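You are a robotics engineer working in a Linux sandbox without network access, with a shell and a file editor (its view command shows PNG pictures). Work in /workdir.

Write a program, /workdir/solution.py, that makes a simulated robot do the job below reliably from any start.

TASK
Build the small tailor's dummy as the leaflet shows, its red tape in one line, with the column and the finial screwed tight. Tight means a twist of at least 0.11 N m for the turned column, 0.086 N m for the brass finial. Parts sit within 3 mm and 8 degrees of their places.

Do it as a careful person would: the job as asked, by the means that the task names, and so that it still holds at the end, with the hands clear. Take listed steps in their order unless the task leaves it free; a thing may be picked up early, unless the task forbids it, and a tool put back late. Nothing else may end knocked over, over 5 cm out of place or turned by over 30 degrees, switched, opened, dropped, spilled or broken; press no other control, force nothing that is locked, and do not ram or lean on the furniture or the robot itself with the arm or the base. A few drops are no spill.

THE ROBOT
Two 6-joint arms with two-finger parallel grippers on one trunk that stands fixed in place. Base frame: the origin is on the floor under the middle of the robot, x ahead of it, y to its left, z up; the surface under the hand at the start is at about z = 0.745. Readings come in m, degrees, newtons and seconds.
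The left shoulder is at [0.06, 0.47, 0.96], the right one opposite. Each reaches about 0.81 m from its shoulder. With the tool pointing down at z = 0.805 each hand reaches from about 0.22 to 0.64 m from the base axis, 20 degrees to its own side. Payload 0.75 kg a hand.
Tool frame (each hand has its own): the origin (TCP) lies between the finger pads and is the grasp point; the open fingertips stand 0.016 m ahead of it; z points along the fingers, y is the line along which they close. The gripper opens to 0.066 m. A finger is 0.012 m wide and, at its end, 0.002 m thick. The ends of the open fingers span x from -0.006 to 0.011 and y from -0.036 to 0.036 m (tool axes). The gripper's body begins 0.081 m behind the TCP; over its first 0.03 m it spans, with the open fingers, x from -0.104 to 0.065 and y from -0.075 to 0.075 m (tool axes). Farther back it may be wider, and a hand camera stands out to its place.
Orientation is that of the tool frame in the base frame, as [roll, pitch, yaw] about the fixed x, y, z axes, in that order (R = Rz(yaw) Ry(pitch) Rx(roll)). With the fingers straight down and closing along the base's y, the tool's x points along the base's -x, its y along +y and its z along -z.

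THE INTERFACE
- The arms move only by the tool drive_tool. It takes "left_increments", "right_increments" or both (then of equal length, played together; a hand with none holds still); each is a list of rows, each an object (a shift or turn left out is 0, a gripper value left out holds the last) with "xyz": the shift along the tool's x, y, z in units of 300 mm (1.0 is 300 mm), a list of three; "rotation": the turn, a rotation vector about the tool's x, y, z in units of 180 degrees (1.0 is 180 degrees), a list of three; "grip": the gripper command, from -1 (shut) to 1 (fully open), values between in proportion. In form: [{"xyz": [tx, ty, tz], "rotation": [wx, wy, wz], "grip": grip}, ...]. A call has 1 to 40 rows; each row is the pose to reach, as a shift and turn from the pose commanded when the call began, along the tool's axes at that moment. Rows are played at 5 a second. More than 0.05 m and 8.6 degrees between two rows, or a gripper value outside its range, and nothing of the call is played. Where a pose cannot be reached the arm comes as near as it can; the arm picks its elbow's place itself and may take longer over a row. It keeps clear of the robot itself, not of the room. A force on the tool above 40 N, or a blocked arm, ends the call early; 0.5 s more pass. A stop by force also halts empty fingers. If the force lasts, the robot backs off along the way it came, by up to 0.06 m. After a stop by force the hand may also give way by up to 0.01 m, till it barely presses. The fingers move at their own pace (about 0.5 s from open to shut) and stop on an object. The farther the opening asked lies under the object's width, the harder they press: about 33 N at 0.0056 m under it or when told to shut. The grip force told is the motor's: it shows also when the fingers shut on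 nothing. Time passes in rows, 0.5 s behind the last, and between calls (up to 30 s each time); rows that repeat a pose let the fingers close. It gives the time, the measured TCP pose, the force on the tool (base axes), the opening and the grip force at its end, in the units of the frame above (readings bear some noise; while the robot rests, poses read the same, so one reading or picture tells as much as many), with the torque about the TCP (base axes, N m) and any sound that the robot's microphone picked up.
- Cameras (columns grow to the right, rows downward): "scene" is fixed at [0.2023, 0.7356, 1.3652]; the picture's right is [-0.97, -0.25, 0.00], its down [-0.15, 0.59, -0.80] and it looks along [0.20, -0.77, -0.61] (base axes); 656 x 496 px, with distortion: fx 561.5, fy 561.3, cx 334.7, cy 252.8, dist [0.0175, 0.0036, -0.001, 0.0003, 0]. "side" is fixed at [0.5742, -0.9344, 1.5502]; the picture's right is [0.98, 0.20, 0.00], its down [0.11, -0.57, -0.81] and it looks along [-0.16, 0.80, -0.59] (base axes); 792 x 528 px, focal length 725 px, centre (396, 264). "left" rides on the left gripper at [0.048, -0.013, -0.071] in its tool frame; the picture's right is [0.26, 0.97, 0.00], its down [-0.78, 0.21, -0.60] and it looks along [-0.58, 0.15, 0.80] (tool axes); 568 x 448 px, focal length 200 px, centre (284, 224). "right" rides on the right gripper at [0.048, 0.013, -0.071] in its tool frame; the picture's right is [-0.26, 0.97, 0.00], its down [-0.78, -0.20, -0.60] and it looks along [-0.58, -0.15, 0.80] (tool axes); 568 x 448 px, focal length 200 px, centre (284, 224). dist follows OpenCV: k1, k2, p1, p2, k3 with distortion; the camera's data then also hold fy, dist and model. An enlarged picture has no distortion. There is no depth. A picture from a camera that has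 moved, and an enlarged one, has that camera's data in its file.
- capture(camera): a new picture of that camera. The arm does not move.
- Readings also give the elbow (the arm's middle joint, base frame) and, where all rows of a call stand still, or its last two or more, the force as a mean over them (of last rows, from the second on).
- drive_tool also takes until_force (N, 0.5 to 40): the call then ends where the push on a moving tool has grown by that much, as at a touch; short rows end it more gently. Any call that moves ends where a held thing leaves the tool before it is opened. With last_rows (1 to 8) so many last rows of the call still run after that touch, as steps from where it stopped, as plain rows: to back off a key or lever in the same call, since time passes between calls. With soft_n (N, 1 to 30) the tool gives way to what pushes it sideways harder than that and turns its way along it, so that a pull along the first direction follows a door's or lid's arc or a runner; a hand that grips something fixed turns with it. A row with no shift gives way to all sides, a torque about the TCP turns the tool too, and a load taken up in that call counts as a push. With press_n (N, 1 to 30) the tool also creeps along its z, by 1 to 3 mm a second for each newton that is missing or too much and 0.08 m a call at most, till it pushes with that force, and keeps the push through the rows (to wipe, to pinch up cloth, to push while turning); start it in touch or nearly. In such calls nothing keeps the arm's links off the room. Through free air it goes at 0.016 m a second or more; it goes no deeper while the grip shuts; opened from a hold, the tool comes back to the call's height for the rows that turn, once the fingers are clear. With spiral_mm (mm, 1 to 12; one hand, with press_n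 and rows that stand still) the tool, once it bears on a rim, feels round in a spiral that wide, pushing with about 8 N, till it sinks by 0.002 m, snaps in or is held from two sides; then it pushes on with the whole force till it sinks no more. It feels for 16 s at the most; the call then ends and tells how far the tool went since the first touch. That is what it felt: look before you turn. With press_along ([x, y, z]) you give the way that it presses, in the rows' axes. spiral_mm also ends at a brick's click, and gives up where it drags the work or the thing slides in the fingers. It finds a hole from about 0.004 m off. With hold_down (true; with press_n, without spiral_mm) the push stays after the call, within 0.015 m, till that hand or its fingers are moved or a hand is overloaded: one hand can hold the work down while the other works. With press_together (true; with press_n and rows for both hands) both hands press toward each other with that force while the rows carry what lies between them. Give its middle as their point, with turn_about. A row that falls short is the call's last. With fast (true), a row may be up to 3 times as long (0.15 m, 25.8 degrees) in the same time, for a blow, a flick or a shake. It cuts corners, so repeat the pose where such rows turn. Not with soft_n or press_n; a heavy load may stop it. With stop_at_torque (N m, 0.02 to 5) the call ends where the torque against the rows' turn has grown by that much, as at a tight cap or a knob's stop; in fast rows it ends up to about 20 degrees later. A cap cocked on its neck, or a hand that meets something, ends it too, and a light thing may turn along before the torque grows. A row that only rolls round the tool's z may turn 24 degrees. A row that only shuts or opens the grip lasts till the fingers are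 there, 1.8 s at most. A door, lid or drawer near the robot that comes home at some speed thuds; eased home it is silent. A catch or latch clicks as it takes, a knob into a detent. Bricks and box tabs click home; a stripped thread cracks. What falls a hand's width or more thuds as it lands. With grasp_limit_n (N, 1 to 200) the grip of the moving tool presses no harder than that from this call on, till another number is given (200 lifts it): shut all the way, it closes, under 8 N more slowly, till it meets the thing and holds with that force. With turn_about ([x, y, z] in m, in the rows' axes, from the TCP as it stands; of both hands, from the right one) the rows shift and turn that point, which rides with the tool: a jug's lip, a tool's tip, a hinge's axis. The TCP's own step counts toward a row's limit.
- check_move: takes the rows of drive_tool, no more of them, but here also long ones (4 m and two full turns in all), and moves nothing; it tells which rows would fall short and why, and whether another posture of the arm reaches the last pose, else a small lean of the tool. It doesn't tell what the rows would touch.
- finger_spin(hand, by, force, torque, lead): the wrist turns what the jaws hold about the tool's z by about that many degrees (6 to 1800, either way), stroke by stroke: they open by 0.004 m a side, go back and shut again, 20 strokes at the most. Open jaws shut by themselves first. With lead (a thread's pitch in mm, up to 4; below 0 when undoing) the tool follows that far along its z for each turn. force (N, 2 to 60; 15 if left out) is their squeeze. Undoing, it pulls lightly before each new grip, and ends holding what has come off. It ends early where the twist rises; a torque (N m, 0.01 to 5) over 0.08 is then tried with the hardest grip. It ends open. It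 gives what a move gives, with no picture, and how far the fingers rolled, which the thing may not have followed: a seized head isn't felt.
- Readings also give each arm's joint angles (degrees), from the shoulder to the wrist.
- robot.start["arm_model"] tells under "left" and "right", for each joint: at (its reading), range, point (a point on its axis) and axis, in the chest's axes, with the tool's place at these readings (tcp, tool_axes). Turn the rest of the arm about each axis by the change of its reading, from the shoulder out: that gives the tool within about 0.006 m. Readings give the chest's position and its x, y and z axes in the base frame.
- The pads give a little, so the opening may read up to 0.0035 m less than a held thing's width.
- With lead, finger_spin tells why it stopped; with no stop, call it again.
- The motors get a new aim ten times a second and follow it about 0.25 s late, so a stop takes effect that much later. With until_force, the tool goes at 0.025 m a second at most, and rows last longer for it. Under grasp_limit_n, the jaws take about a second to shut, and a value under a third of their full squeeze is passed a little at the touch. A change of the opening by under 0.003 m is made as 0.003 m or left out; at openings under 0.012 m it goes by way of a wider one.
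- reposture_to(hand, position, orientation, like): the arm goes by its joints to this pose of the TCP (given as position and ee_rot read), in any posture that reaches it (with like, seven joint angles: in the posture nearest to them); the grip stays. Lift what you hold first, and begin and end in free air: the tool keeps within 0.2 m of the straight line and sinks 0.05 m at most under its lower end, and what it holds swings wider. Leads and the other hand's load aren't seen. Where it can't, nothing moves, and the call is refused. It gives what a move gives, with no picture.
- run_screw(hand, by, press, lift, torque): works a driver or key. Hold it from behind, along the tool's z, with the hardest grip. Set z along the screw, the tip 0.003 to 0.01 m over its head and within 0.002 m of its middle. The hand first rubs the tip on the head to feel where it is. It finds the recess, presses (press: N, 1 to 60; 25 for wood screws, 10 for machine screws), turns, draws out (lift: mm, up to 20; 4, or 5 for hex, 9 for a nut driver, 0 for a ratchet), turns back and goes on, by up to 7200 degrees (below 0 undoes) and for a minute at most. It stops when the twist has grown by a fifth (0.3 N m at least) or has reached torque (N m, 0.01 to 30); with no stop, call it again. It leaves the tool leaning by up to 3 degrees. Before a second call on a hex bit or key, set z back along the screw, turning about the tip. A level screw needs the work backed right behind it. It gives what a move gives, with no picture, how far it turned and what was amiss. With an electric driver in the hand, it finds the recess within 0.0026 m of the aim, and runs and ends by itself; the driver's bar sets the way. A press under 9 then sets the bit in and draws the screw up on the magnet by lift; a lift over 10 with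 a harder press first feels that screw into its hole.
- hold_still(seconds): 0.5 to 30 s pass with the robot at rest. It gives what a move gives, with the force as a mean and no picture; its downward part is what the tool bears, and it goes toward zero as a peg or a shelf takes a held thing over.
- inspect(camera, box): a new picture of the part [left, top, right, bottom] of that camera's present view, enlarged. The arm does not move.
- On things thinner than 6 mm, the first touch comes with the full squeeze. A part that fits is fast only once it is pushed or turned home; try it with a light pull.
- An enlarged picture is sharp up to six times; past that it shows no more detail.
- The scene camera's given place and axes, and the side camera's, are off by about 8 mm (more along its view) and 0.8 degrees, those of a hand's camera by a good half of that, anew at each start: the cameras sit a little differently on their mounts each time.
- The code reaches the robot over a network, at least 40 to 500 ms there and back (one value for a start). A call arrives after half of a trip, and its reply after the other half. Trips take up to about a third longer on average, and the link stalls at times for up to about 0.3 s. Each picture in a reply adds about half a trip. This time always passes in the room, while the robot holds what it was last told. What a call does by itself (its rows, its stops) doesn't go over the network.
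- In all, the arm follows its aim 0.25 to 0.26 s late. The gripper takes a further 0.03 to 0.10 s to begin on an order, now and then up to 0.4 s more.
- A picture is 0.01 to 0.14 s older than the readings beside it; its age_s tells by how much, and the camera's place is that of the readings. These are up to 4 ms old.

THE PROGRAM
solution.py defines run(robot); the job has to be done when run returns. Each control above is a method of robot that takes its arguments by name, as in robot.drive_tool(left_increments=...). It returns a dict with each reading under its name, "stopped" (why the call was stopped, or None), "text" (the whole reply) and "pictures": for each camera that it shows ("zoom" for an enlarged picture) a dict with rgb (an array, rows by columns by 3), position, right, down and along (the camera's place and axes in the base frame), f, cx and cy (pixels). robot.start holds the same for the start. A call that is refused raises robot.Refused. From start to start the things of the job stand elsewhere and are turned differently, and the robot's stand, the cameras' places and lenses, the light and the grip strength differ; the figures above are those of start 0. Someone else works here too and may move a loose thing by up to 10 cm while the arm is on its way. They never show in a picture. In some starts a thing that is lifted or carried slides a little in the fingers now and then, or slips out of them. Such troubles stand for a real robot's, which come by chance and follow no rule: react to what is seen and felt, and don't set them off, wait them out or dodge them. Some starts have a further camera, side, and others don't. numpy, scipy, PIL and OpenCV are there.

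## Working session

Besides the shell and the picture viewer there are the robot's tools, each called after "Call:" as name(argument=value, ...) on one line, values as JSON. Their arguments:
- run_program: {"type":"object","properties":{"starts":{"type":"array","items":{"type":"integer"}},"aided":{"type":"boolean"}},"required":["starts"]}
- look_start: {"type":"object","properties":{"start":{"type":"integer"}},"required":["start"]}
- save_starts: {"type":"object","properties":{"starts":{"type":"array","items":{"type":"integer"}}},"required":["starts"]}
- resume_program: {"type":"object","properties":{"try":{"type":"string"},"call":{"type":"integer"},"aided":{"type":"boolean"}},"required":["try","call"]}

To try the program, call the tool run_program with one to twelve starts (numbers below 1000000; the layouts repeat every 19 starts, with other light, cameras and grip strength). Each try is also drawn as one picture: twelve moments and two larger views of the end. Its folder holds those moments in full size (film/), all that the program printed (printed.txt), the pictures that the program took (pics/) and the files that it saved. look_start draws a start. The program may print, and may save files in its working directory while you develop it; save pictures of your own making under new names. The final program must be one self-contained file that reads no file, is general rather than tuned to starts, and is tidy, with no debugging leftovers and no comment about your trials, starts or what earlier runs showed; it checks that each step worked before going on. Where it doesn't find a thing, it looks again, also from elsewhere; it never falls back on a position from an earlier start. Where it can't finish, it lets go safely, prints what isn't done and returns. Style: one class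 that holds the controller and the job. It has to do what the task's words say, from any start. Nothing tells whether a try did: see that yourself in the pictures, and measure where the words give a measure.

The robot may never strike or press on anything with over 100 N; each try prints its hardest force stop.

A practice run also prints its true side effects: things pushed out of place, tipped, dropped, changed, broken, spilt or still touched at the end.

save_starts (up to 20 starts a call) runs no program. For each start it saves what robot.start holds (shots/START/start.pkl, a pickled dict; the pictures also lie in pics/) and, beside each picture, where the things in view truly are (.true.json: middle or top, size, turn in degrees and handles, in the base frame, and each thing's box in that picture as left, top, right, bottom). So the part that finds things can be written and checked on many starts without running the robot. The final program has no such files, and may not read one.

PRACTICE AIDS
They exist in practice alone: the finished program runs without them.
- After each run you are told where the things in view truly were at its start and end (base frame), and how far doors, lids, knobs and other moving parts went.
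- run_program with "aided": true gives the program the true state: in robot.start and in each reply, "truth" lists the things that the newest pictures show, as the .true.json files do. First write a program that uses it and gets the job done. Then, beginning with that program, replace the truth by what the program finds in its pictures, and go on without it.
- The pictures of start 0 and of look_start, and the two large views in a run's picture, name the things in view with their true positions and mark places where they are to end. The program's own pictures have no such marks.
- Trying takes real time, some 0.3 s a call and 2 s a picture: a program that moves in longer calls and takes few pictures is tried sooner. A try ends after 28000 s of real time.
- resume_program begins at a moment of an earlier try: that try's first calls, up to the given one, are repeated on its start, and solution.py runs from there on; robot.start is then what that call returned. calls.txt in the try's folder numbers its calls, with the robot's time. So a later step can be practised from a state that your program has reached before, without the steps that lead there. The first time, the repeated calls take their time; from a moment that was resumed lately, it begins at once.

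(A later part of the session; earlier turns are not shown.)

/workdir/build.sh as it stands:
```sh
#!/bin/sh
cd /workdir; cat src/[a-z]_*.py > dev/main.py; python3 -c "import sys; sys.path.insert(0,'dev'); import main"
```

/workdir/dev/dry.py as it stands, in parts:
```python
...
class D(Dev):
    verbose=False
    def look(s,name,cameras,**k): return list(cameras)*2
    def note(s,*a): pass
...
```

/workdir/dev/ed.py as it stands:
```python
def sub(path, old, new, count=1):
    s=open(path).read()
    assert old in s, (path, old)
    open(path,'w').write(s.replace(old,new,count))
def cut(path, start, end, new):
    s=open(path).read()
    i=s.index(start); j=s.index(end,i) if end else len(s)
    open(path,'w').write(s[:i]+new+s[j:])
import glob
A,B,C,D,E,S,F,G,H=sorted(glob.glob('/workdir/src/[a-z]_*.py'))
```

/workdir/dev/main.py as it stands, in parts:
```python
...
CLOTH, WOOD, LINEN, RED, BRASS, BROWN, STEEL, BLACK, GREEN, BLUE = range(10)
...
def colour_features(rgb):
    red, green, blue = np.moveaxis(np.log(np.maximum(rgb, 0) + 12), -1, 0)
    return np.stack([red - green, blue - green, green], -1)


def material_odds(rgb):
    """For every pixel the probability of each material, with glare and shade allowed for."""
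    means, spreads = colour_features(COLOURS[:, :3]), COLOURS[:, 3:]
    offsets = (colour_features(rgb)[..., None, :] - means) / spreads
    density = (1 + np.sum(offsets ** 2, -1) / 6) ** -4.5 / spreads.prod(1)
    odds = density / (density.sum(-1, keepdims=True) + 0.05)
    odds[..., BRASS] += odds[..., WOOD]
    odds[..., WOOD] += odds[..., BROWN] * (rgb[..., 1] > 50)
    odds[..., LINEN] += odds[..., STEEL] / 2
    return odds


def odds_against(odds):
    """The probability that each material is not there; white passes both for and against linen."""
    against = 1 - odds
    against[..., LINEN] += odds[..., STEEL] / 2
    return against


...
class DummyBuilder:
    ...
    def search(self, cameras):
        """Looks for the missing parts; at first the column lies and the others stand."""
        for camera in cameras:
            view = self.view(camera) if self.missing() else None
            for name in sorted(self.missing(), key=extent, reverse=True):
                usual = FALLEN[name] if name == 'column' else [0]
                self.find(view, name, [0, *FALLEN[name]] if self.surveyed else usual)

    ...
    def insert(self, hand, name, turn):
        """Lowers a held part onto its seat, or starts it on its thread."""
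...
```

View /workdir/runs/042_start140/film.png

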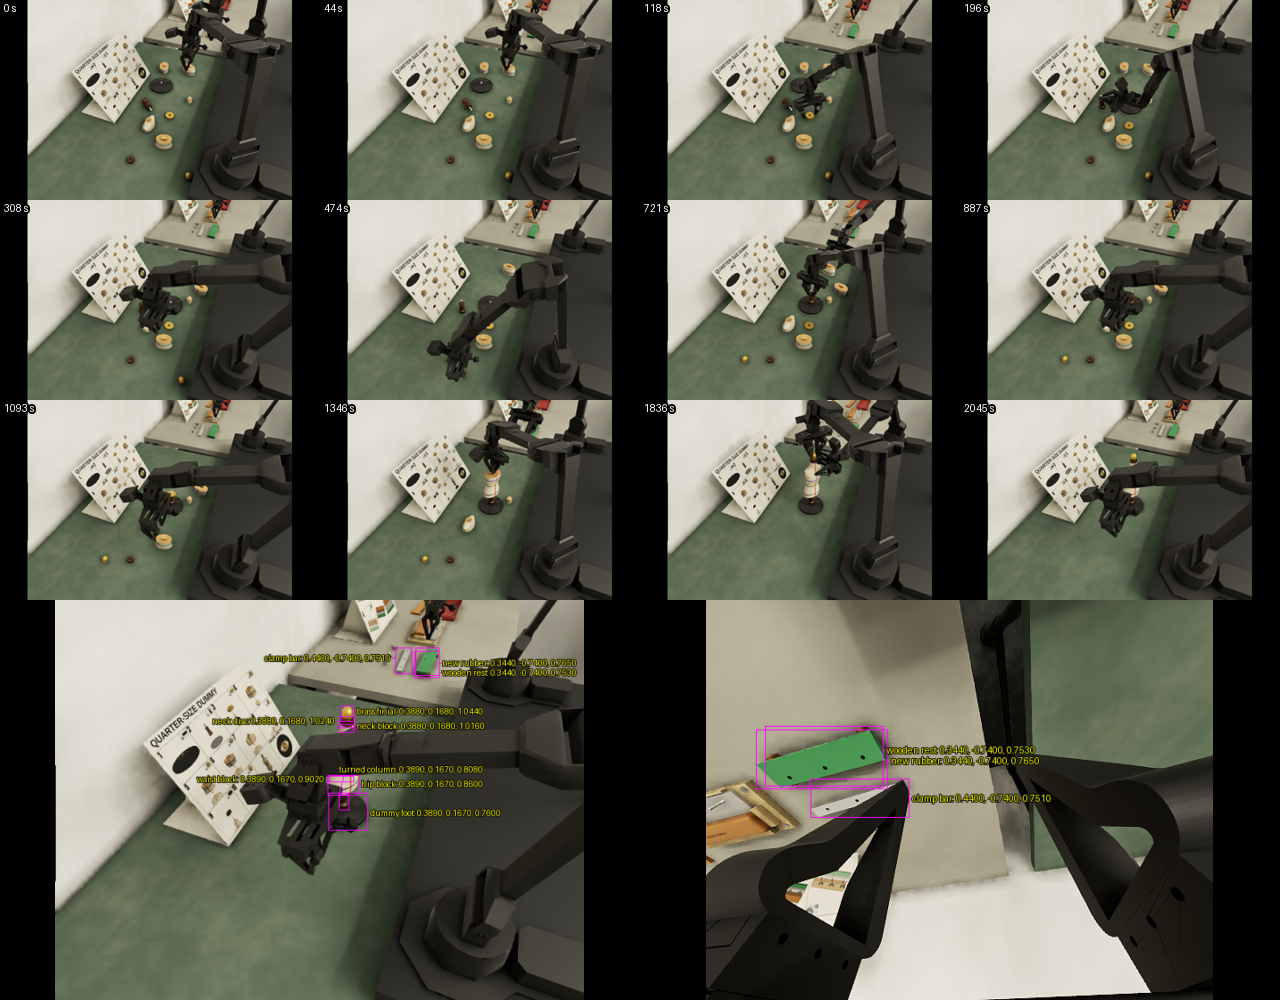

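```bash
cd /workdir; grep -n "^\[7[56][0-9] " runs/042_start140/log.txt | cut -c1-200 | head -30; grep -n "^\[10[6-9][0-9] " runs/042_start140/log.txt | cut -c1-220 | head -50
```

```text
820:[750 t945]      fit 534 left collar n 97 share 0.81 sur 1.4 collar(0.5,-1.1,0.2,0,0.2)
821:[751 t945]      fit 535 right collar n 42 share 0.53 sur 0.8 collar(0.9,-1.5,0,0,1.8)
822:[752 t945]      fit 536 scene collar n 62 share 0.94 sur 2.4 collar(0.9,-1.5,0,0,1.8)
823:[753 t945]      fit 537 side collar n 57 share 0.56 sur 1.0 collar(0.6,-1.6,0.8,0,2)
824:[753 t945] misfit collar aside 0.6 above 0.4 lean 1.6 turn 0.0 collar(0.7,-1.8,0.6,0,1.6) collar [0.388, 0.167, 0.827] yaw -144.0 tilt 0 []
825:[753 t945] added collar(0.5,-1.1,0.2,0,0.1) collar [0.388, 0.167, 0.827] yaw -144.0 tilt 0
826:[754 t945] ADD hip
827:[754 t945] misfit hip aside 312.7 above -87.2 lean 0.0 turn 0.0 hip(1,-0.8,0.5,0.4,0) hip [0.383, -0.145, 0.772] yaw -21.0 tilt 0 []
828:[754 t945] take right -42 hip(1,-0.8,0.5,0.4,0) hip [0.383, -0.145, 0.772] yaw -21.0 tilt 0
829:[761 t961]      fit 538 right hip n 86 share 0.49 sur 0.9 hip(1,-0.8,0.5,0.4,0)
830:[762 t961]      fit 539 right hip n 69 share 0.47 sur 0.2 hip(1,-0.8,0.5,0.4,0)
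831:[762 t961] forget hip(1,-0.8,0.5,0.4,0) confirm
832:[762 t961] recover Trouble('the hip is not where it was') confirm:1721 < take_hold:1749 < pick:1761 < add:2083
1126:[1061 t1425]      fit 760 right chest n 59 share 0.75 sur 0.1 chest(0.2,-1.5,-0.7,0.5,0.1)
1127:[1062 t1425]      fit 761 scene chest n 90 share 0.73 sur 0.3 chest(0.3,-1.6,-0.7,0.2,0.1)
1128:[1063 t1425]      fit 762 side chest n 110 share 0.88 sur 0.4 chest(0.2,-1.5,-0.7,0.6,0.1)
1129:[1064 t1425]      fit 763 left shoulder n 107 share 0.95 sur 0.1 shoulder(-0.4,-1.7,-0.7,0.8,0.2)
1130:[1065 t1425]      fit 764 right shoulder n 71 share 0.76 sur 0.2 shoulder(-0.4,-1.4,-0.7,0.5,0.3)
1131:[1066 t1425]      fit 765 scene shoulder n 153 share 0.96 sur 0.3 shoulder(-0.4,-1.4,-0.8,0.4,0.3)
1132:[1067 t1425]      fit 766 side shoulder n 145 share 0.92 sur 0.2 shoulder(-0.4,-1.4,-0.8,0.5,0.2)
1133:[1067 t1425] misfit shoulder aside 0.3 above -0.1 lean 0.2 turn 0.1 shoulder(-0.4,-1.4,-0.8,0.6,0.2) shoulder [0.387, 0.169, 0.981] yaw -118.0 tilt 0 []
1134:[1067 t1425] added shoulder(-0.4,-1.7,-0.7,0.6,0.2) shoulder [0.387, 0.169, 0.981] yaw -118.0 tilt 0
1135:[1068 t1425] ADD neck
1136:[1068 t1425] misfit neck aside 104.5 above -251.8 lean 0.0 turn 146.5 neck(0.7,-0.9,-0,2.1,0) neck [0.307, 0.101, 0.764] yaw 94.0 tilt 0 []
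1137:[1068 t1425] take left 0 neck(0.7,-0.9,-0,2.1,0) neck [0.307, 0.101, 0.764] yaw 94.0 tilt 0
1138:[1073 t1440] recover Trouble('no clear way for the left arm') travel:1319 < go:1323 < take_hold:1748 < pick:1761
1139:[1078 t1447] ADD neck
1140:[1078 t1447] misfit neck aside 104.5 above -251.8 lean 0.0 turn 146.5 neck(0.7,-0.9,-0,2.1,0) neck [0.307, 0.101, 0.764] yaw 94.0 tilt 0 []
1141:[1078 t1447] take left 15 neck(0.7,-0.9,-0,2.1,0) neck [0.307, 0.101, 0.764] yaw 94.0 tilt 0
1142:[1083 t1458]      fit 767 left neck n 74 share 0.87 sur 0.6 neck(0.7,-0.9,-0,2.1,0)
1143:[1084 t1458]      fit 768 scene neck n 73 share 0.91 sur 0.1 neck(0.7,-0.8,-0,1.7,0.1)
1144:[1085 t1458]      fit 769 side neck n 119 share 0.86 sur 0.4 neck(0.7,-0.9,-0,1.7,0)
1145:[1087 t1462]      fit 770 left neck n 88 share 0.81 sur 0.6 neck(0.7,-0.9,-0,2.1,0)
1146:[1088 t1462]      fit 771 scene neck n 68 share 0.88 sur 0.2 neck(0.6,-0.8,-0,1.8,0.1)
1147:[1089 t1462]      fit 772 side neck n 78 share 0.81 sur 0.4 neck(0.6,-0.9,-0,1.8,0.1)
1148:[1092 t1469] held gap 27.0 neck(0.7,-0.9,-0,2.2,0) neck [0.307, 0.101, 0.764] yaw 94.0 tilt 0
1149:[1094 t1471]      fit 773 left neck n 74 share 0.82 sur 0.2 neck(0.5,-1.3,-0.5,2.3,0.3)
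1150:[1095 t1471]      fit 774 scene neck n 54 share 0.92 sur 0.4 neck(-0.2,-1.6,-0.5,1.9,0.8)
1151:[1096 t1471]      fit 775 side neck n 49 share 0.77 sur 0.9 neck(-0.2,-1.6,-0.1,1.8,0.7)
1152:[1096 t1471] check_hold neck(0.6,-1.1,0.1,2.3,0.2) -> neck(-0.2,-1.4,0.1,2.1,0.5) moved (-0.2,-0.2,0.5,-0.1,-0.1,-0.2) gap 27.0
```

View /workdir/runs/042_start140/o/538_right_hip.jpg

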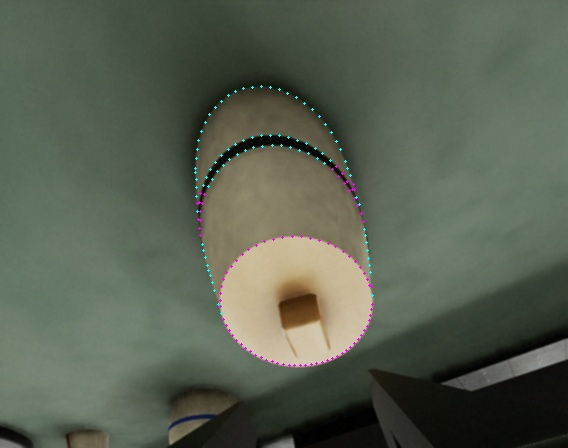

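```bash
cd /workdir; grep -h "SOUND" runs/0{39,40,41,42}_*/log.txt | sed 's/^\[[^]]*\] //' | sort | uniq -c | sort -rn | head; python3 - <<'E'
import re,glob,numpy as np
out={'column':[],'finial':[]}
for f in sorted(glob.glob('/workdir/runs/04[012]_start*/log.txt')):
    cur=None; tw=[]
    for l in open(f):
        m=re.search(r'ADD (\w+)',l)
        if m: cur=m[1]; tw=[]
        m=re.search(r'twist (\d) (-?[\d.]+)',l)
        if m: tw.append((int(m[1]),float(m[2])))
        m=re.search(r'added (column|finial)',l)
        if m and tw:
            idle=np.median([t for k,t in tw if k==1]); last=[t for k,t in tw if k==4]
            out[m[1]].append((round(last[-1]-idle,3),round(last[-1],3),f.split('/')[-2]))
for k,v in out.items():
    v.sort(); print(k,len(v),v[:4],v[-3:])
E
```

```text
      9 SOUND heard: thud
column 36 [(np.float64(0.166), 0.216, '040_start116'), (np.float64(0.166), 0.225, '042_start136'), (np.float64(0.169), 0.223, '041_start131'), (np.float64(0.17), 0.221, '040_start117')] [(np.float64(0.272), 0.327, '041_start132'), (np.float64(0.312), 0.372, '040_start121'), (np.float64(0.316), 0.37, '042_start140')]
finial 36 [(np.float64(0.082), 0.123, '040_start112'), (np.float64(0.138), 0.175, '041_start132'), (np.float64(0.139), 0.177, '041_start112'), (np.float64(0.139), 0.179, '042_start138')] [(np.float64(0.182), 0.222, '042_start128'), (np.float64(0.182), 0.223, '041_start123'), (np.float64(0.184), 0.224, '041_start131')]
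```

```bash
cd /workdir; cat > /tmp/c.py <<'E'
import sys; sys.path.insert(0,'/workdir/dev')
from main import *
np.set_printoptions(precision=2,suppress=True,linewidth=170)
for f,pts in (('runs/042_start140/o/538_right_hip.jpg',[(295,255),(240,300),(350,320),(290,220),(260,110),(150,280)]),):
    im=cv2.imread(f)[...,::-1].astype(np.float32)
    for u,v in pts:
        c=im[v-3:v+4,u-3:u+4].mean((0,1)); print((u,v),c,colour_features(c),material_odds(c[None])[0])
E
python3 /tmp/c.py; ls dev; ls runs/042_start140/pics | wc -l; ls runs/042_start140/pics | head
```

```text
(295, 255) [202.04 186.8  152.55] [ 0.07 -0.19  5.29] [0.   0.01 0.98 0.   0.01 0.   0.01 0.   0.   0.  ]
(240, 300) [198.47 182.47 148.47] [ 0.08 -0.19  5.27] [0.   0.01 0.97 0.   0.01 0.   0.01 0.01 0.   0.  ]
(350, 320) [204.22 189.29 160.67] [ 0.07 -0.15  5.3 ] [0.   0.   0.97 0.   0.   0.   0.03 0.01 0.   0.  ]
(290, 220) [131.9  125.53  99.37] [ 0.05 -0.21  4.92] [0.   0.01 0.98 0.   0.01 0.   0.01 0.01 0.   0.  ]
(260, 110) [85.35 80.35 61.14] [ 0.05 -0.23  4.53] [0.01 0.04 0.91 0.   0.01 0.03 0.01 0.03 0.   0.  ]
(150, 280) [ 93.29 109.12  92.  ] [-0.14 -0.15  4.8 ] [1. 0. 0. 0. 0. 0. 0. 0. 0. 0.]
__pycache__
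bad.py
colfit.py
cols.pkl
dbg.py
devlog.py
dry.py
ed.py
exp.py
exp2.py
exp_col.py
exp_col2.py
fake.py
fall.py
fallwhy.py
fingerfit.py
fitstat.py
fric.py
harness.py
kin.py
kinfit.py
kinfit2.py
main.py
pics.py
rings.pkl
seq.py
shapefit.py
sol_drop.py
sol_full.py
sol_resume.py
sol_survey.py
state.pkl
view.py
vis.py
1306
000_left.json
000_left.png
000_right.json
000_right.png
000_scene.json
000_scene.png
000_side.json
000_side.png
003_zoom.json
003_zoom.png
```

```bash
cd /workdir; grep -n "twist\|regrip\|added finial\|ADD finial" runs/040_start112/log.txt | tail -42 | cut -c1-160; tail -3 runs/040_start112/log.txt | cut -c1-200
```

```text
1288:[1232 t1846]    twist 1 0.028 q6 81
1289:[1233 t1847]    twist 1 0.049 q6 65
1290:[1234 t1849]    twist 1 0.051 q6 49
1291:[1235 t1850]    twist 1 0.020 q6 33
1292:[1236 t1851]    twist 1 0.034 q6 17
1293:[1237 t1853]    twist 1 0.059 q6 1
1294:[1238 t1854]    twist 1 0.050 q6 -15
1295:[1239 t1856]    twist 1 0.021 q6 -31
1296:[1240 t1857]    twist 1 0.039 q6 -47
1297:[1241 t1858]    twist 1 0.009 q6 -63
1298:[1242 t1860]    twist 1 0.027 q6 -79
1299:[1243 t1861]    twist 1 0.028 q6 -95
1300:[1244 t1862]    twist 1 0.080 q6 -111
1301:[1247 t1867]    twist 4 0.057 q6 -111
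1302:[1248 t1868]    twist 1 0.045 q6 -127
1303:[1249 t1870]    twist 1 0.050 q6 -143
1304:[1250 t1871]    twist 1 0.021 q6 -159
1307:[1259 t1892] regrip finial(-2.4,3.4,-1,0,0.4) finial [0.307, 0.128, 1.045] yaw 37.0 tilt 0 shoulder [0.305, 0.129, 0.981] yaw -120.0 tilt 0
1309:[1260 t1894]    twist 1 0.069 q6 129
1310:[1261 t1895]    twist 1 0.082 q6 113
1311:[1264 t1900]    twist 4 0.047 q6 113
1312:[1265 t1901]    twist 1 0.033 q6 97
1313:[1266 t1902]    twist 1 0.023 q6 81
1314:[1267 t1904]    twist 1 0.031 q6 65
1315:[1268 t1905]    twist 1 0.083 q6 49
1316:[1271 t1909]    twist 4 0.056 q6 48
1317:[1272 t1910]    twist 1 0.019 q6 33
1318:[1273 t1912]    twist 1 0.063 q6 17
1319:[1274 t1913]    twist 1 0.039 q6 1
1320:[1275 t1914]    twist 1 0.051 q6 -15
1321:[1276 t1916]    twist 1 0.071 q6 -31
1322:[1277 t1917]    twist 1 0.052 q6 -48
1323:[1278 t1918]    twist 1 0.059 q6 -64
1324:[1279 t1920]    twist 1 0.161 q6 -79
1325:[1282 t1924]    twist 4 0.164 q6 -79
1326:[1283 t1925]    twist 1 0.220 q6 -83
1327:[1286 t1929]    twist 4 0.180 q6 -83
1328:[1287 t1931]    twist 1 0.190 q6 -87
1329:[1290 t1935]    twist 4 0.185 q6 -87
1330:[1291 t1936]    twist 1 0.102 q6 -91
1331:[1294 t1940]    twist 4 0.123 q6 -91
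1342:[1308 t1950] added finial(-2.7,3.6,-1.2,0,0.3) finial [0.308, 0.127, 1.044] yaw 175.0 tilt 0
[1322 t1975]      fit 905 scene finial n 49 share 1.00 sur 0.2 finial(-3.3,4.5,-1.2,0,0.7)
[1322 t1975] misfit finial aside 0.0 above 0.0 lean 0.6 turn 0.0 finial(-2.3,4.8,-1,0,0.6) finial [0.308, 0.127, 1.044] yaw 175.0 tilt 0 []
[1322 t1975] end cpu 179 hip -120 wai -120 che -120 sho -120 nec -121
```

```bash
cd /workdir; cp -r src /tmp/src_042; cat > /tmp/e.py <<'E'
import sys; sys.path.insert(0,'/workdir/dev')
from ed import *
sub(B,'''    odds[..., WOOD] += odds[..., BROWN] * (rgb[..., 1] > 50)
''','''    odds[..., WOOD] += odds[..., BROWN] * (rgb[..., 1] > 50)
    odds[..., WOOD] += odds[..., LINEN] * (rgb[..., 1] > 165)
''')
sub(B,'''    """The probability that each material is not there; white passes both for and against linen."""
    against = 1 - odds
    against[..., LINEN] += odds[..., STEEL] / 2
''','''    """The probability that each material is not there; what may be glare counts both ways."""
    against = 1 - odds
    against[..., LINEN] += odds[..., STEEL] / 2
    against[..., WOOD] = np.maximum(against[..., WOOD], odds[..., LINEN])
''')
E
cd dev; python3 /tmp/e.py; cd ..; ./build.sh; awk 'length>100' dev/main.py; sed -i 's/def look(s,name,cameras,\*\*k)/def look(s,name,cameras,*a,**k)/' dev/dry.py dev/fake.py
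```

```text
(no output)
```

Call:
run_program(starts=[128,140,142,143,144,146,147,148,149,150,151,152], aided=true)

```text
start 128: the program ran to its end; ended at 1584 s after 1043 calls; force stops 0; side effects: none; picture: runs/043_start128/film.png
truly, at the start (base frame, m): dummy foot middle [0.476, -0.073, 0.76], turned 65.0 degrees; brass collar middle [0.548, 0.392, 0.75], turned -133.0 degrees; hip block middle [0.452, -0.307, 0.772], turned -92.0 degrees; waist block middle [0.546, 0.264, 0.77], turned 2.0 degrees; chest block middle [0.29, -0.243, 0.768], turned -4.0 degrees; shoulder block middle [0.377, 0.235, 0.771], turned -52.0 degrees; neck block middle [0.589, 0.115, 0.764], turned -51.0 degrees; neck disc middle [0.393, 0.07, 0.75], turned 158.0 degrees; turned column middle [0.285, 0.03, 0.761], turned -90.0 degrees; brass finial middle [0.517, 0.185, 0.759], turned 33.0 degrees
truly, at the end (base frame, m): dummy foot middle [0.341, 0.118, 0.76], turned 83.0 degrees; brass collar middle [0.341, 0.118, 0.827], turned -120.0 degrees; hip block middle [0.341, 0.117, 0.86], turned -118.0 degrees; waist block middle [0.341, 0.118, 0.902], turned -118.0 degrees; chest block middle [0.337, 0.119, 0.941], turned -118.0 degrees; shoulder block middle [0.338, 0.119, 0.981], turned -118.0 degrees; neck block middle [0.339, 0.118, 1.016], turned -120.0 degrees; neck disc middle [0.339, 0.118, 1.024], turned 21.0 degrees; turned column middle [0.341, 0.118, 0.808], turned 49.0 degrees; brass finial middle [0.339, 0.118, 1.044], turned -61.0 degrees; new rubber middle [0.394, -0.84, 0.765], turned -90.0 degrees; wooden rest middle [0.394, -0.84, 0.753], turned -90.0 degrees
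side masked
[81 t96] survey neck(0.7,1.8,-0,2.3,0)* leaflet (-2,1,-1) cpu 20
[376 t573] forget collar(10.7,-60.9,0,0,0.1) confirm
[376 t573] recover Trouble('the collar is not where it was') confirm:1723 < take_hold:1751 < pick:1763 < add:2085
Trouble with 2 parts fitted: the collar is not where it was.
The dummy is built.
[1043 t1582] end cpu 68 hip -118 wai -118 che -118 sho -118 nec -120

start 140: the program ran to its end; ended at 2417 s after 2483 calls; force stops 0; side effects: none; picture: runs/043_start140/film.png
truly, at the start (base frame, m): dummy foot middle [0.493, 0.039, 0.76], turned 11.0 degrees; brass collar middle [0.369, 0.24, 0.75], turned 155.0 degrees; hip block middle [0.383, -0.145, 0.772], turned -21.0 degrees; waist block middle [0.338, 0.402, 0.77], turned 16.0 degrees; chest block middle [0.533, -0.106, 0.768], turned 105.0 degrees; shoulder block middle [0.443, 0.331, 0.771], turned 89.0 degrees; neck block middle [0.307, 0.101, 0.764], turned 94.0 degrees; neck disc middle [0.436, 0.524, 0.75], turned 93.0 degrees; turned column middle [0.494, 0.224, 0.761], turned 141.0 degrees; brass finial middle [0.197, 0.505, 0.759], turned -102.0 degrees; leaflet middle [0.696, 0.171, 0.878], turned -90.0 degrees
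truly, at the end (base frame, m): dummy foot middle [0.38, 0.16, 0.76], turned -8.0 degrees; brass collar middle [0.38, 0.16, 0.827], turned 133.0 degrees; hip block middle [0.381, 0.159, 0.86], turned -117.0 degrees; waist block middle [0.381, 0.159, 0.902], turned -117.0 degrees; chest block middle [0.378, 0.161, 0.941], turned -117.0 degrees; shoulder block middle [0.379, 0.161, 0.981], turned -117.0 degrees; neck block middle [0.38, 0.16, 1.016], turned -118.0 degrees; neck disc middle [0.781, 0.538, 0.76], turned 34.0 degrees; turned column middle [0.38, 0.16, 0.808], turned -90.0 degrees; brass finial middle [0.372, 0.563, 0.759], turned 150.0 degrees; new rubber middle [0.344, -0.74, 0.765], turned -90.0 degrees; wooden rest middle [0.344, -0.74, 0.753], turned -90.0 degrees; clamp bar middle [0.44, -0.74, 0.751], turned -87.0 degrees
80 < build:2110
Trouble with 8 parts fitted: no hand can fit the disc from where it is.
[2467 t2404] nudge disc(-2.3,-0.4,0.3,90.8,0.6) disc [0.781, 0.538, 0.76] yaw 34.0 tilt 90
[2467 t2404] recover Trouble('no hand can fit the disc from where it is') add:2080 < build:2110
Trouble with 8 parts fitted: no hand can fit the disc from where it is.
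[2469 t2404] nudge disc(-2.3,-0.4,0.3,90.8,0.6) disc [0.781, 0.538, 0.76] yaw 34.0 tilt 90
[2469 t2404] recover Trouble('no hand can fit the disc from where it is') add:2080 < build:2110
Trouble with 8 parts fitted: no hand can fit the disc from where it is.
[2471 t2404] nudge disc(-2.3,-0.4,0.3,90.8,0.6) disc [0.781, 0.538, 0.76] yaw 34.0 tilt 90
[2471 t2404] recover Trouble('no hand can fit the disc from where it is') add:2080 < build:2110
Trouble with 8 parts fitted: no hand can fit the disc from where it is.
[2473 t2404] nudge disc(-2.3,-0.4,0.3,90.8,0.6) disc [0.781, 0.538, 0.76] yaw 34.0 tilt 90
[2473 t2404] recover Trouble('no hand can fit the disc from where it is') add:2080 < build:2110
Trouble with 8 parts fitted: no hand can fit the disc from where it is.
[2475 t2404] nudge disc(-2.3,-0.4,0.3,90.8,0.6) disc [0.781, 0.538, 0.76] yaw 34.0 tilt 90
[2475 t2404] recover Trouble('no hand can fit the disc from where it is') add:2080 < build:2110
Trouble with 8 parts fitted: no hand can fit the disc from where it is.
[2477 t2404] nudge disc(-2.3,-0.4,0.3,90.8,0.6) disc [0.781, 0.538, 0.76] yaw 34.0 tilt 90
[2477 t2404] recover Trouble('no hand can fit the disc from where it is') add:2080 < build:2110
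Trouble with 8 parts fitted: no hand can fit the disc from where it is.
[2479 t2404] nudge disc(-2.3,-0.4,0.3,90.8,0.6) disc [0.781, 0.538, 0.76] yaw 34.0 tilt 90
[2479 t2404] recover Trouble('no hand can fit the disc from where it is') add:2080 < build:2110
Trouble with 8 parts fitted: no hand can fit the disc from where it is.
[2481 t2404] nudge disc(-2.3,-0.4,0.3,90.8,0.6) disc [0.781, 0.538, 0.76] yaw 34.0 tilt 90
[2481 t2404] recover Trouble('no hand can fit the disc from where it is') add:2080 < build:2110
Trouble with 8 parts fitted: no hand can fit the disc from where it is.
[2483 t2404] nudge disc(-2.3,-0.4,0.3,90.8,0.6) disc [0.781, 0.538, 0.76] yaw 34.0 tilt 90
[2483 t2404] recover Trouble('no hand can fit the disc from where it is') add:2080 < build:2110
[2483 t2404] EXC RuntimeError('enough') build:112 < run:2153 < job:70 < launch:119
[2483 t2404] end cpu 281 hip -117 wai -117 che -117 sho -117 nec -118

start 142: the program ran to its end; ended at 1415 s after 1175 calls; force stops 0; side effects: none; picture: runs/043_start142/film.png
truly, at the start (base frame, m): dummy foot middle [0.386, 0.219, 0.76], turned -81.0 degrees; brass collar middle [0.292, 0.401, 0.75], turned 96.0 degrees; hip block middle [0.387, -0.113, 0.772], turned 115.0 degrees; waist block middle [0.542, 0.546, 0.77], turned -22.0 degrees; chest block middle [0.491, 0.041, 0.768], turned -120.0 degrees; shoulder block middle [0.398, 0.375, 0.771], turned -37.0 degrees; neck block middle [0.532, 0.153, 0.764], turned 89.0 degrees; neck disc middle [0.491, 0.375, 0.75], turned 43.0 degrees; turned column middle [0.229, 0.208, 0.761], turned -137.0 degrees; brass finial middle [0.491, 0.307, 0.759], turned 83.0 degrees; leaflet middle [0.692, 0.239, 0.878], turned -92.0 degrees
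truly, at the end (base frame, m): dummy foot middle [0.386, 0.22, 0.76], turned -81.0 degrees; brass collar middle [0.386, 0.22, 0.827], turned 71.0 degrees; waist block middle [0.387, 0.219, 0.902], turned -119.0 degrees; chest block middle [0.384, 0.221, 0.941], turned -119.0 degrees; shoulder block middle [0.385, 0.221, 0.981], turned -120.0 degrees; neck block middle [0.387, 0.22, 1.016], turned -122.0 degrees; neck disc middle [0.387, 0.22, 1.024], turned 39.0 degrees; turned column middle [0.386, 0.22, 0.808], turned -96.0 degrees; brass finial middle [0.387, 0.22, 1.044], turned -30.0 degrees; new rubber middle [0.344, -0.74, 0.765], turned -90.0 degrees; wooden rest middle [0.344, -0.74, 0.753], turned -90.0 degrees; clamp bar middle [0.44, -0.74, 0.751], turned -87.0 degrees
side masked
[83 t72] survey neck(-1.2,-0.6,-0,-15.4,0)* leaflet (-1,-2,1) cpu 22
The dummy is built.
[1175 t1415] end cpu 77 hip -119 wai -119 che -119 sho -120 nec -122

start 143: the program ran to its end; ended at 1358 s after 1181 calls; force stops 0; side effects: none; picture: runs/043_start143/film.png
truly, at the start (base frame, m): dummy foot middle [0.511, 0.056, 0.76], turned 11.0 degrees; brass collar middle [0.376, 0.251, 0.75], turned 44.0 degrees; hip block middle [0.341, -0.006, 0.772], turned 137.0 degrees; waist block middle [0.574, 0.346, 0.77], turned -78.0 degrees; chest block middle [0.517, -0.165, 0.768], turned 142.0 degrees; shoulder block middle [0.491, 0.511, 0.771], turned 143.0 degrees; neck block middle [0.476, 0.346, 0.764], turned -160.0 degrees; neck disc middle [0.378, 0.548, 0.75], turned 138.0 degrees; turned column middle [0.301, 0.157, 0.761], turned -91.0 degrees; brass finial middle [0.397, 0.166, 0.759], turned 46.0 degrees
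truly, at the end (base frame, m): dummy foot middle [0.398, 0.175, 0.76], turned 13.0 degrees; brass collar middle [0.398, 0.175, 0.827], turned 26.0 degrees; hip block middle [0.398, 0.175, 0.86], turned -119.0 degrees; waist block middle [0.398, 0.175, 0.902], turned -120.0 degrees; chest block middle [0.395, 0.177, 0.941], turned -120.0 degrees; shoulder block middle [0.396, 0.177, 0.981], turned -119.0 degrees; neck block middle [0.398, 0.176, 1.016], turned -121.0 degrees; neck disc middle [0.397, 0.176, 1.024], turned 156.0 degrees; turned column middle [0.398, 0.175, 0.808], turned -117.0 degrees; brass finial middle [0.398, 0.176, 1.044], turned -41.0 degrees; new rubber middle [0.394, -0.84, 0.765], turned -90.0 degrees; wooden rest middle [0.394, -0.84, 0.753], turned -90.0 degrees; clamp bar middle [0.49, -0.84, 0.751], turned -87.0 degrees
side masked
[113 t80] survey foot(-1.4,5.4,-0.1,0,0) column(-2.7,5.6,-0.3,0.4,-0.2) collar(-1.7,6.1,0,0,0.1) hip(-1.5,4.5,0.5,-0.3,0) waist(-1.7,6.3,0,0.4,0) chest(-1.4,4.9,0.5,0.2,0) shoulder(-1.8,7.2,0.5,0.4,0) neck(-2.1,6.9,-0,1.3,0)* disc(-3,6.2,-0.3,0,0) finial(-1.6,5.4,0.5,0,0) leaflet (-2,10,-2) cpu 30
[234 t203] forget chest(-31.7,52.4,0.5,-0.8,0) confirm
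[234 t203] recover Trouble('the chest is not where it was') confirm:1723 < take_hold:1751 < pick:1763 < relay:1790
Trouble with 1 parts fitted: the chest is not where it was.
[713 t784] recover Trouble('the left arm was stopped: stopped in row 4 (left hand): the held thing left the tool; the commanded pose is now the measured one') move_joints:1196 < travel:1322 < go:1325 < insert:1952 < add:2086
Trouble with 6 parts fitted: the left arm was stopped: stopped in row 4 (left hand): the held thing left the tool; the commanded pose is now the measured one.
[713 t784] forget shoulder(1.9,4.9,106.4,0.5,0.7) put_back
[833 t932] recover Trouble('the left arm was stopped: stopped in row 7 (left hand): the held thing left the tool; the commanded pose is now the measured one') move_joints:1196 < travel:1322 < go:1325 < insert:1952 < add:2086
Trouble with 8 parts fitted: the left arm was stopped: stopped in row 7 (left hand): the held thing left the tool; the commanded pose is now the measured one.
[833 t932] forget disc(-2.3,5,169.5,0,0.9) put_back
The dummy is built.
[1181 t1356] end cpu 101 hip -119 wai -120 che -120 sho -119 nec -121

start 144: the program ran to its end; ended at 1214 s after 1012 calls; force stops 0; side effects: none; picture: runs/043_start144/film.png
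truly, at the start (base frame, m): dummy foot middle [0.45, 0.313, 0.76], turned -11.0 degrees; brass collar middle [0.35, 0.643, 0.75], turned 94.0 degrees; hip block middle [0.387, 0.112, 0.772], turned -105.0 degrees; waist block middle [0.268, 0.522, 0.77], turned 134.0 degrees; chest block middle [0.369, -0.112, 0.768], turned -131.0 degrees; shoulder block middle [0.478, 0.511, 0.771], turned 58.0 degrees; neck block middle [0.474, 0.009, 0.764], turned -90.0 degrees; neck disc middle [0.481, 0.167, 0.75], turned -52.0 degrees; turned column middle [0.58, 0.275, 0.761], turned 71.0 degrees; brass finial middle [0.457, 0.094, 0.759], turned 2.0 degrees; leaflet middle [0.745, 0.219, 0.878], turned -90.0 degrees
truly, at the end (base frame, m): dummy foot middle [0.345, 0.23, 0.76], turned 0.0 degrees; brass collar middle [0.345, 0.23, 0.827], turned 25.0 degrees; hip block middle [0.345, 0.23, 0.86], turned -113.0 degrees; waist block middle [0.345, 0.23, 0.902], turned -113.0 degrees; chest block middle [0.342, 0.231, 0.941], turned -113.0 degrees; shoulder block middle [0.342, 0.231, 0.981], turned -113.0 degrees; neck block middle [0.344, 0.23, 1.016], turned -114.0 degrees; neck disc middle [0.343, 0.231, 1.024], turned 24.0 degrees; turned column middle [0.345, 0.23, 0.808], turned -94.0 degrees; brass finial middle [0.344, 0.23, 1.044], turned -80.0 degrees; new rubber middle [0.394, -0.74, 0.765], turned -90.0 degrees; wooden rest middle [0.394, -0.74, 0.753], turned -90.0 degrees; clamp bar middle [0.49, -0.74, 0.751], turned -87.0 degrees
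side masked
[17 t9] FALSE FIND scene chest(-27.3,-18.2,0.5,-0.6,0)
[18 t9] FALSE FIND scene neck(-26.3,-18.6,0,-0.5,0)
[78 t73] survey foot(-7.2,-2.8,-0.1,0,0) column(-7,-4.8,-0.9,-0.7,0.5) collar(-5.9,-2.6,0,0,0.1) hip(-7.6,-3.1,0.5,0.2,0) waist(-6.1,-1.7,-0,-0.3,0)* chest(-7.1,-4,0.5,0.1,0) shoulder(-6.2,-2.6,0.5,-0.2,0) neck(-7.3,-4.2,0,-0.6,0) disc(-7.6,-3.2,-0.3,0,0) finial(-7.3,-3.8,0.6,0,0) leaflet (-13,-9,-1) cpu 20
The dummy is built.
[1012 t1212] end cpu 66 hip -113 wai -113 che -113 sho -113 nec -114

start 146: the program ran to its end; ended at 1647 s after 1175 calls; force stops 0; side effects: none; picture: runs/043_start146/film.png
truly, at the start (base frame, m): dummy foot middle [0.319, 0.199, 0.76], turned 172.0 degrees; brass collar middle [0.548, 0.264, 0.75], turned 91.0 degrees; hip block middle [0.543, -0.154, 0.772], turned 133.0 degrees; waist block middle [0.403, 0.512, 0.77], turned 58.0 degrees; chest block middle [0.36, 0.037, 0.768], turned -175.0 degrees; shoulder block middle [0.305, 0.386, 0.771], turned -40.0 degrees; neck block middle [0.332, -0.101, 0.764], turned 39.0 degrees; neck disc middle [0.493, 0.163, 0.75], turned -159.0 degrees; turned column middle [0.556, -0.025, 0.761], turned 10.0 degrees; brass finial middle [0.517, 0.448, 0.759], turned -163.0 degrees
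truly, at the end (base frame, m): dummy foot middle [0.319, 0.198, 0.76], turned 173.0 degrees; brass collar middle [0.319, 0.198, 0.827], turned 88.0 degrees; hip block middle [0.319, 0.198, 0.86], turned -116.0 degrees; waist block middle [0.319, 0.198, 0.902], turned -116.0 degrees; chest block middle [0.315, 0.2, 0.941], turned -116.0 degrees; shoulder block middle [0.316, 0.199, 0.981], turned -116.0 degrees; neck block middle [0.318, 0.198, 1.016], turned -117.0 degrees; neck disc middle [0.318, 0.198, 1.024], turned 162.0 degrees; turned column middle [0.319, 0.198, 0.808], turned 18.0 degrees; brass finial middle [0.318, 0.198, 1.044], turned 174.0 degrees; new rubber middle [0.344, -0.69, 0.765], turned -90.0 degrees; wooden rest middle [0.344, -0.69, 0.753], turned -90.0 degrees; clamp bar middle [0.44, -0.69, 0.751], turned -87.0 degrees; leaflet middle [0.703, 0.293, 0.878], turned -89.0 degrees
[85 t97] survey neck(3.3,1.5,-0,-0.1,0)* leaflet (3,9,0) cpu 23
[541 t752] recover Trouble('the left arm was stopped: stopped in row 6 (left hand): the held thing left the tool; the commanded pose is now the measured one') move_joints:1196 < move:1212 < pick:1765 < add:2085
Trouble with 4 parts fitted: the left arm was stopped: stopped in row 6 (left hand): the held thing left the tool; the commanded pose is now the measured one.
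[541 t752] forget waist(1.1,3.4,28.4,-0.5,0.4) put_back
[559 t774] forget waist(-11.2,71.5,-0,1.9,0) confirm
[559 t774] recover Trouble('the waist is not where it was') confirm:1723 < take_hold:1751 < pick:1763 < add:2085
Trouble with 4 parts fitted: the waist is not where it was.
The dummy is built.
[1175 t1638] end cpu 103 hip -116 wai -116 che -116 sho -116 nec -117

start 147: the program ran to its end; ended at 1689 s after 1170 calls; force stops 0; side effects: none; picture: runs/043_start147/film.png
truly, at the start (base frame, m): dummy foot middle [0.476, -0.073, 0.76], turned 65.0 degrees; brass collar middle [0.548, 0.392, 0.75], turned -133.0 degrees; hip block middle [0.452, -0.307, 0.772], turned -92.0 degrees; waist block middle [0.546, 0.264, 0.77], turned 2.0 degrees; chest block middle [0.29, -0.243, 0.768], turned -4.0 degrees; shoulder block middle [0.377, 0.235, 0.771], turned -52.0 degrees; neck block middle [0.589, 0.115, 0.764], turned -51.0 degrees; neck disc middle [0.393, 0.07, 0.75], turned 158.0 degrees; turned column middle [0.285, 0.03, 0.761], turned -90.0 degrees; brass finial middle [0.517, 0.185, 0.759], turned 33.0 degrees
truly, at the end (base frame, m): dummy foot middle [0.342, 0.123, 0.76], turned 55.0 degrees; brass collar middle [0.342, 0.123, 0.827], turned -167.0 degrees; hip block middle [0.343, 0.123, 0.86], turned -126.0 degrees; waist block middle [0.343, 0.123, 0.902], turned -126.0 degrees; chest block middle [0.34, 0.126, 0.941], turned -126.0 degrees; shoulder block middle [0.341, 0.125, 0.981], turned -126.0 degrees; neck block middle [0.342, 0.124, 1.016], turned -127.0 degrees; neck disc middle [0.342, 0.124, 1.024], turned -154.0 degrees; turned column middle [0.342, 0.123, 0.808], turned -39.0 degrees; brass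 finial middle [0.342, 0.124, 1.044], turned -138.0 degrees; new rubber middle [0.394, -0.84, 0.765], turned -90.0 degrees; wooden rest middle [0.394, -0.84, 0.753], turned -90.0 degrees; clamp bar middle [0.49, -0.84, 0.751], turned -87.0 degrees
[89 t104] survey leaflet (-2,1,-1) cpu 21
[168 t218] forget foot(-0.1,-65.6,-0.1,0,0) confirm
[168 t218] recover Trouble('the foot is not where it was') confirm:1723 < take_hold:1751 < slide_foot:1859
Trouble with 0 parts fitted: the foot is not where it was.
The dummy is built.
[1170 t1678] end cpu 84 hip -126 wai -126 che -126 sho -126 nec -127

start 148: the program ran to its end; ended at 1283 s after 1164 calls; force stops 0; side effects: none; picture: runs/043_start148/film.png
truly, at the start (base frame, m): dummy foot middle [0.343, 0.323, 0.76], turned -7.0 degrees; brass collar middle [0.308, 0.105, 0.75], turned -62.0 degrees; hip block middle [0.513, -0.05, 0.772], turned 152.0 degrees; waist block middle [0.298, 0.487, 0.77], turned 151.0 degrees; chest block middle [0.369, -0.015, 0.768], turned 17.0 degrees; shoulder block middle [0.425, 0.551, 0.771], turned 160.0 degrees; neck block middle [0.465, 0.335, 0.764], turned 3.0 degrees; neck disc middle [0.4, 0.201, 0.75], turned -85.0 degrees; turned column middle [0.496, 0.21, 0.761], turned -88.0 degrees; brass finial middle [0.454, 0.08, 0.759], turned -156.0 degrees; leaflet middle [0.642, 0.244, 0.878], turned -92.0 degrees
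truly, at the end (base frame, m): dummy foot middle [0.32, 0.247, 0.76], turned -6.0 degrees; brass collar middle [0.32, 0.247, 0.827], turned -34.0 degrees; hip block middle [0.32, 0.247, 0.86], turned -109.0 degrees; waist block middle [0.32, 0.247, 0.902], turned -109.0 degrees; chest block middle [0.316, 0.248, 0.941], turned -109.0 degrees; shoulder block middle [0.316, 0.247, 0.981], turned -109.0 degrees; neck block middle [0.318, 0.247, 1.016], turned -111.0 degrees; neck disc middle [0.318, 0.247, 1.024], turned -63.0 degrees; turned column middle [0.32, 0.247, 0.808], turned -112.0 degrees; brass finial middle [0.318, 0.247, 1.044], turned 137.0 degrees; new rubber middle [0.344, -0.74, 0.765], turned -90.0 degrees; wooden rest middle [0.344, -0.74, 0.753], turned -90.0 degrees; clamp bar middle [0.44, -0.74, 0.751], turned -87.0 degrees; leaflet middle [0.642, 0.244, 0.878], turned -92.0 degrees
[89 t74] survey neck(-2,-1.7,-0,-0.1,0.1)* leaflet (-6,-7,1) cpu 23
The dummy is built.
[1164 t1280] end cpu 89 hip -109 wai -109 che -109 sho -109 nec -111

start 149: the program ran to its end; ended at 1342 s after 1167 calls; force stops 0; side effects: none; picture: runs/043_start149/film.png
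truly, at the start (base frame, m): dummy foot middle [0.395, 0.34, 0.76], turned -28.0 degrees; brass collar middle [0.375, 0.197, 0.75], turned 13.0 degrees; hip block middle [0.286, 0.02, 0.772], turned 101.0 degrees; waist block middle [0.296, 0.546, 0.77], turned 55.0 degrees; chest block middle [0.376, -0.154, 0.768], turned -95.0 degrees; shoulder block middle [0.619, 0.462, 0.771], turned 13.0 degrees; neck block middle [0.3, 0.119, 0.764], turned -15.0 degrees; neck disc middle [0.519, 0.496, 0.75], turned 88.0 degrees; turned column middle [0.466, 0.19, 0.761], turned 50.0 degrees; brass finial middle [0.372, 0.586, 0.759], turned -141.0 degrees; leaflet middle [0.678, 0.188, 0.878], turned -92.0 degrees
truly, at the end (base frame, m): dummy foot middle [0.346, 0.23, 0.76], turned -30.0 degrees; brass collar middle [0.345, 0.23, 0.827], turned 8.0 degrees; hip block middle [0.346, 0.23, 0.86], turned -111.0 degrees; waist block middle [0.346, 0.231, 0.902], turned -111.0 degrees; chest block middle [0.342, 0.232, 0.941], turned -111.0 degrees; shoulder block middle [0.343, 0.233, 0.981], turned -111.0 degrees; neck block middle [0.345, 0.232, 1.016], turned -113.0 degrees; neck disc middle [0.346, 0.231, 1.024], turned 45.0 degrees; turned column middle [0.346, 0.23, 0.808], turned 177.0 degrees; brass finial middle [0.345, 0.232, 1.044], turned 87.0 degrees; new rubber middle [0.344, -0.74, 0.765], turned -90.0 degrees; wooden rest middle [0.344, -0.74, 0.753], turned -90.0 degrees; clamp bar middle [0.44, -0.74, 0.751], turned -87.0 degrees
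[97 t88] survey waist(-1.6,0.4,-0,0.5,0)* chest(-0.2,2,0.5,0.1,0)* leaflet (-2,-1,1) cpu 27
The dummy is built.
[1167 t1337] end cpu 91 hip -111 wai -111 che -111 sho -111 nec -113

start 150: the program ran to its end; ended at 1257 s after 1038 calls; force stops 0; side effects: none; picture: runs/043_start150/film.png
truly, at the start (base frame, m): dummy foot middle [0.309, 0.125, 0.76], turned -157.0 degrees; brass collar middle [0.598, 0.279, 0.75], turned 38.0 degrees; hip block middle [0.526, -0.088, 0.772], turned -94.0 degrees; waist block middle [0.398, 0.269, 0.77], turned 155.0 degrees; chest block middle [0.329, -0.161, 0.768], turned 155.0 degrees; shoulder block middle [0.654, 0.374, 0.771], turned -88.0 degrees; neck block middle [0.499, -0.002, 0.764], turned 59.0 degrees; neck disc middle [0.515, 0.327, 0.75], turned 111.0 degrees; turned column middle [0.475, 0.159, 0.761], turned 77.0 degrees; brass finial middle [0.549, 0.13, 0.759], turned -102.0 degrees
truly, at the end (base frame, m): dummy foot middle [0.307, 0.127, 0.76], turned -159.0 degrees; brass collar middle [0.307, 0.127, 0.827], turned 10.0 degrees; hip block middle [0.308, 0.126, 0.86], turned -116.0 degrees; waist block middle [0.307, 0.126, 0.902], turned -116.0 degrees; chest block middle [0.304, 0.128, 0.941], turned -116.0 degrees; shoulder block middle [0.305, 0.128, 0.981], turned -116.0 degrees; neck block middle [0.306, 0.127, 1.016], turned -118.0 degrees; neck disc middle [0.307, 0.128, 1.024], turned 118.0 degrees; turned column middle [0.307, 0.127, 0.808], turned -105.0 degrees; brass finial middle [0.306, 0.127, 1.044], turned 174.0 degrees; new rubber middle [0.394, -0.84, 0.765], turned -90.0 degrees; wooden rest middle [0.394, -0.84, 0.753], turned -90.0 degrees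; clamp bar middle [0.49, -0.84, 0.751], turned -87.0 degrees
side masked
[78 t76] survey neck(-1.1,-0.3,0,0.5,0)* leaflet (-2,2,1) cpu 22
[698 t834] recover Trouble('the left arm was stopped: stopped in row 6 (left hand): the held thing left the tool; the commanded pose is now the measured one') move_joints:1196 < move:1212 < pick:1765 < add:2085
Trouble with 8 parts fitted: the left arm was stopped: stopped in row 6 (left hand): the held thing left the tool; the commanded pose is now the measured one.
[698 t834] forget disc(1.8,-3.6,30.8,0,0.3) put_back
The dummy is built.
[1038 t1254] end cpu 72 hip -116 wai -116 che -116 sho -116 nec -118

start 151: the program ran to its end; ended at 1325 s after 1203 calls; force stops 0; side effects: none; picture: runs/043_start151/film.png
truly, at the start (base frame, m): dummy foot middle [0.379, 0.229, 0.76], turned -10.0 degrees; brass collar middle [0.394, 0.429, 0.75], turned 172.0 degrees; hip block middle [0.501, -0.035, 0.772], turned 128.0 degrees; waist block middle [0.503, 0.364, 0.77], turned -22.0 degrees; chest block middle [0.507, 0.137, 0.768], turned -93.0 degrees; shoulder block middle [0.477, 0.508, 0.771], turned 17.0 degrees; neck block middle [0.256, 0.341, 0.764], turned -73.0 degrees; neck disc middle [0.205, 0.553, 0.75], turned 110.0 degrees; turned column middle [0.34, -0.074, 0.761], turned -101.0 degrees; brass finial middle [0.278, 0.104, 0.759], turned -126.0 degrees; leaflet middle [0.703, 0.273, 0.878], turned -95.0 degrees
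truly, at the end (base frame, m): dummy foot middle [0.36, 0.217, 0.76], turned -9.0 degrees; brass collar middle [0.36, 0.217, 0.827], turned 130.0 degrees; hip block middle [0.36, 0.216, 0.86], turned -115.0 degrees; waist block middle [0.36, 0.216, 0.902], turned -115.0 degrees; chest block middle [0.357, 0.218, 0.941], turned -115.0 degrees; shoulder block middle [0.358, 0.218, 0.981], turned -116.0 degrees; neck block middle [0.36, 0.217, 1.016], turned -118.0 degrees; neck disc middle [0.359, 0.217, 1.024], turned -24.0 degrees; turned column middle [0.36, 0.217, 0.808], turned 58.0 degrees; brass finial middle [0.36, 0.217, 1.044], turned 125.0 degrees; new rubber middle [0.344, -0.74, 0.765], turned -90.0 degrees; wooden rest middle [0.344, -0.74, 0.753], turned -90.0 degrees; clamp bar middle [0.44, -0.74, 0.751], turned -87.0 degrees; leaflet middle [0.703, 0.273, 0.878], turned -95.0 degrees
[85 t72] survey neck(-0.1,-1.9,-0,-2.9,0)* leaflet (-2,-1,-1) cpu 23
[702 t784] recover Trouble('the left arm was stopped: stopped in row 20 (left hand): the held thing left the tool; the commanded pose is now the measured one') move_joints:1196 < travel:1322 < go:1325 < insert:1952 < add:2086
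Trouble with 6 parts fitted: the left arm was stopped: stopped in row 20 (left hand): the held thing left the tool; the commanded pose is now the measured one.
[702 t784] forget shoulder(-8.5,-22,229.9,-6.2,0.1) put_back
The dummy is built.
[1203 t1323] end cpu 94 hip -115 wai -115 che -115 sho -116 nec -118

start 152: the program ran to its end; ended at 1608 s after 1176 calls; force stops 0; side effects: none; picture: runs/043_start152/film.png
truly, at the start (base frame, m): dummy foot middle [0.315, 0.116, 0.76], turned -161.0 degrees; brass collar middle [0.348, -0.06, 0.75], turned -157.0 degrees; hip block middle [0.524, 0.104, 0.772], turned 91.0 degrees; waist block middle [0.582, 0.282, 0.77], turned 42.0 degrees; chest block middle [0.441, -0.068, 0.768], turned -179.0 degrees; shoulder block middle [0.437, 0.257, 0.771], turned -163.0 degrees; neck block middle [0.587, -0.198, 0.764], turned 20.0 degrees; neck disc middle [0.331, 0.334, 0.75], turned 170.0 degrees; turned column middle [0.331, -0.236, 0.761], turned 11.0 degrees; brass finial middle [0.448, 0.018, 0.759], turned -146.0 degrees; leaflet middle [0.744, 0.104, 0.878], turned -91.0 degrees
truly, at the end (base frame, m): dummy foot middle [0.315, 0.117, 0.76], turned -162.0 degrees; brass collar middle [0.315, 0.117, 0.827], turned 168.0 degrees; hip block middle [0.316, 0.116, 0.86], turned -117.0 degrees; waist block middle [0.316, 0.116, 0.902], turned -117.0 degrees; chest block middle [0.312, 0.118, 0.941], turned -117.0 degrees; shoulder block middle [0.313, 0.118, 0.981], turned -118.0 degrees; neck block middle [0.315, 0.117, 1.016], turned -119.0 degrees; neck disc middle [0.314, 0.117, 1.024], turned -92.0 degrees; turned column middle [0.315, 0.117, 0.808], turned 49.0 degrees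; brass finial middle [0.315, 0.117, 1.044], turned 45.0 degrees; new rubber middle [0.394, -0.84, 0.765], turned -90.0 degrees; wooden rest middle [0.394, -0.84, 0.753], turned -90.0 degrees; clamp bar middle [0.49, -0.84, 0.751], turned -87.0 degrees
[88 t97] survey column(-0.3,-4.8,-5.9,-7.3,7.5) neck(0.3,1.9,0,-1.2,0)* leaflet (-3,4,-0) cpu 21
[601 t807] recover Trouble('the right arm was stopped: stopped in row 10 (right hand): the held thing left the tool; the commanded pose is now the measured one') move_joints:1196 < travel:1322 < go:1325 < insert:1952 < add:2086
Trouble with 5 parts fitted: the right arm was stopped: stopped in row 10 (right hand): the held thing left the tool; the commanded pose is now the measured one.
[601 t807] forget chest(-24.4,37.2,190.7,10.5,2.3) put_back
The dummy is built.
[1176 t1599] end cpu 103 hip -117 wai -117 che -117 sho -118 nec -119
```

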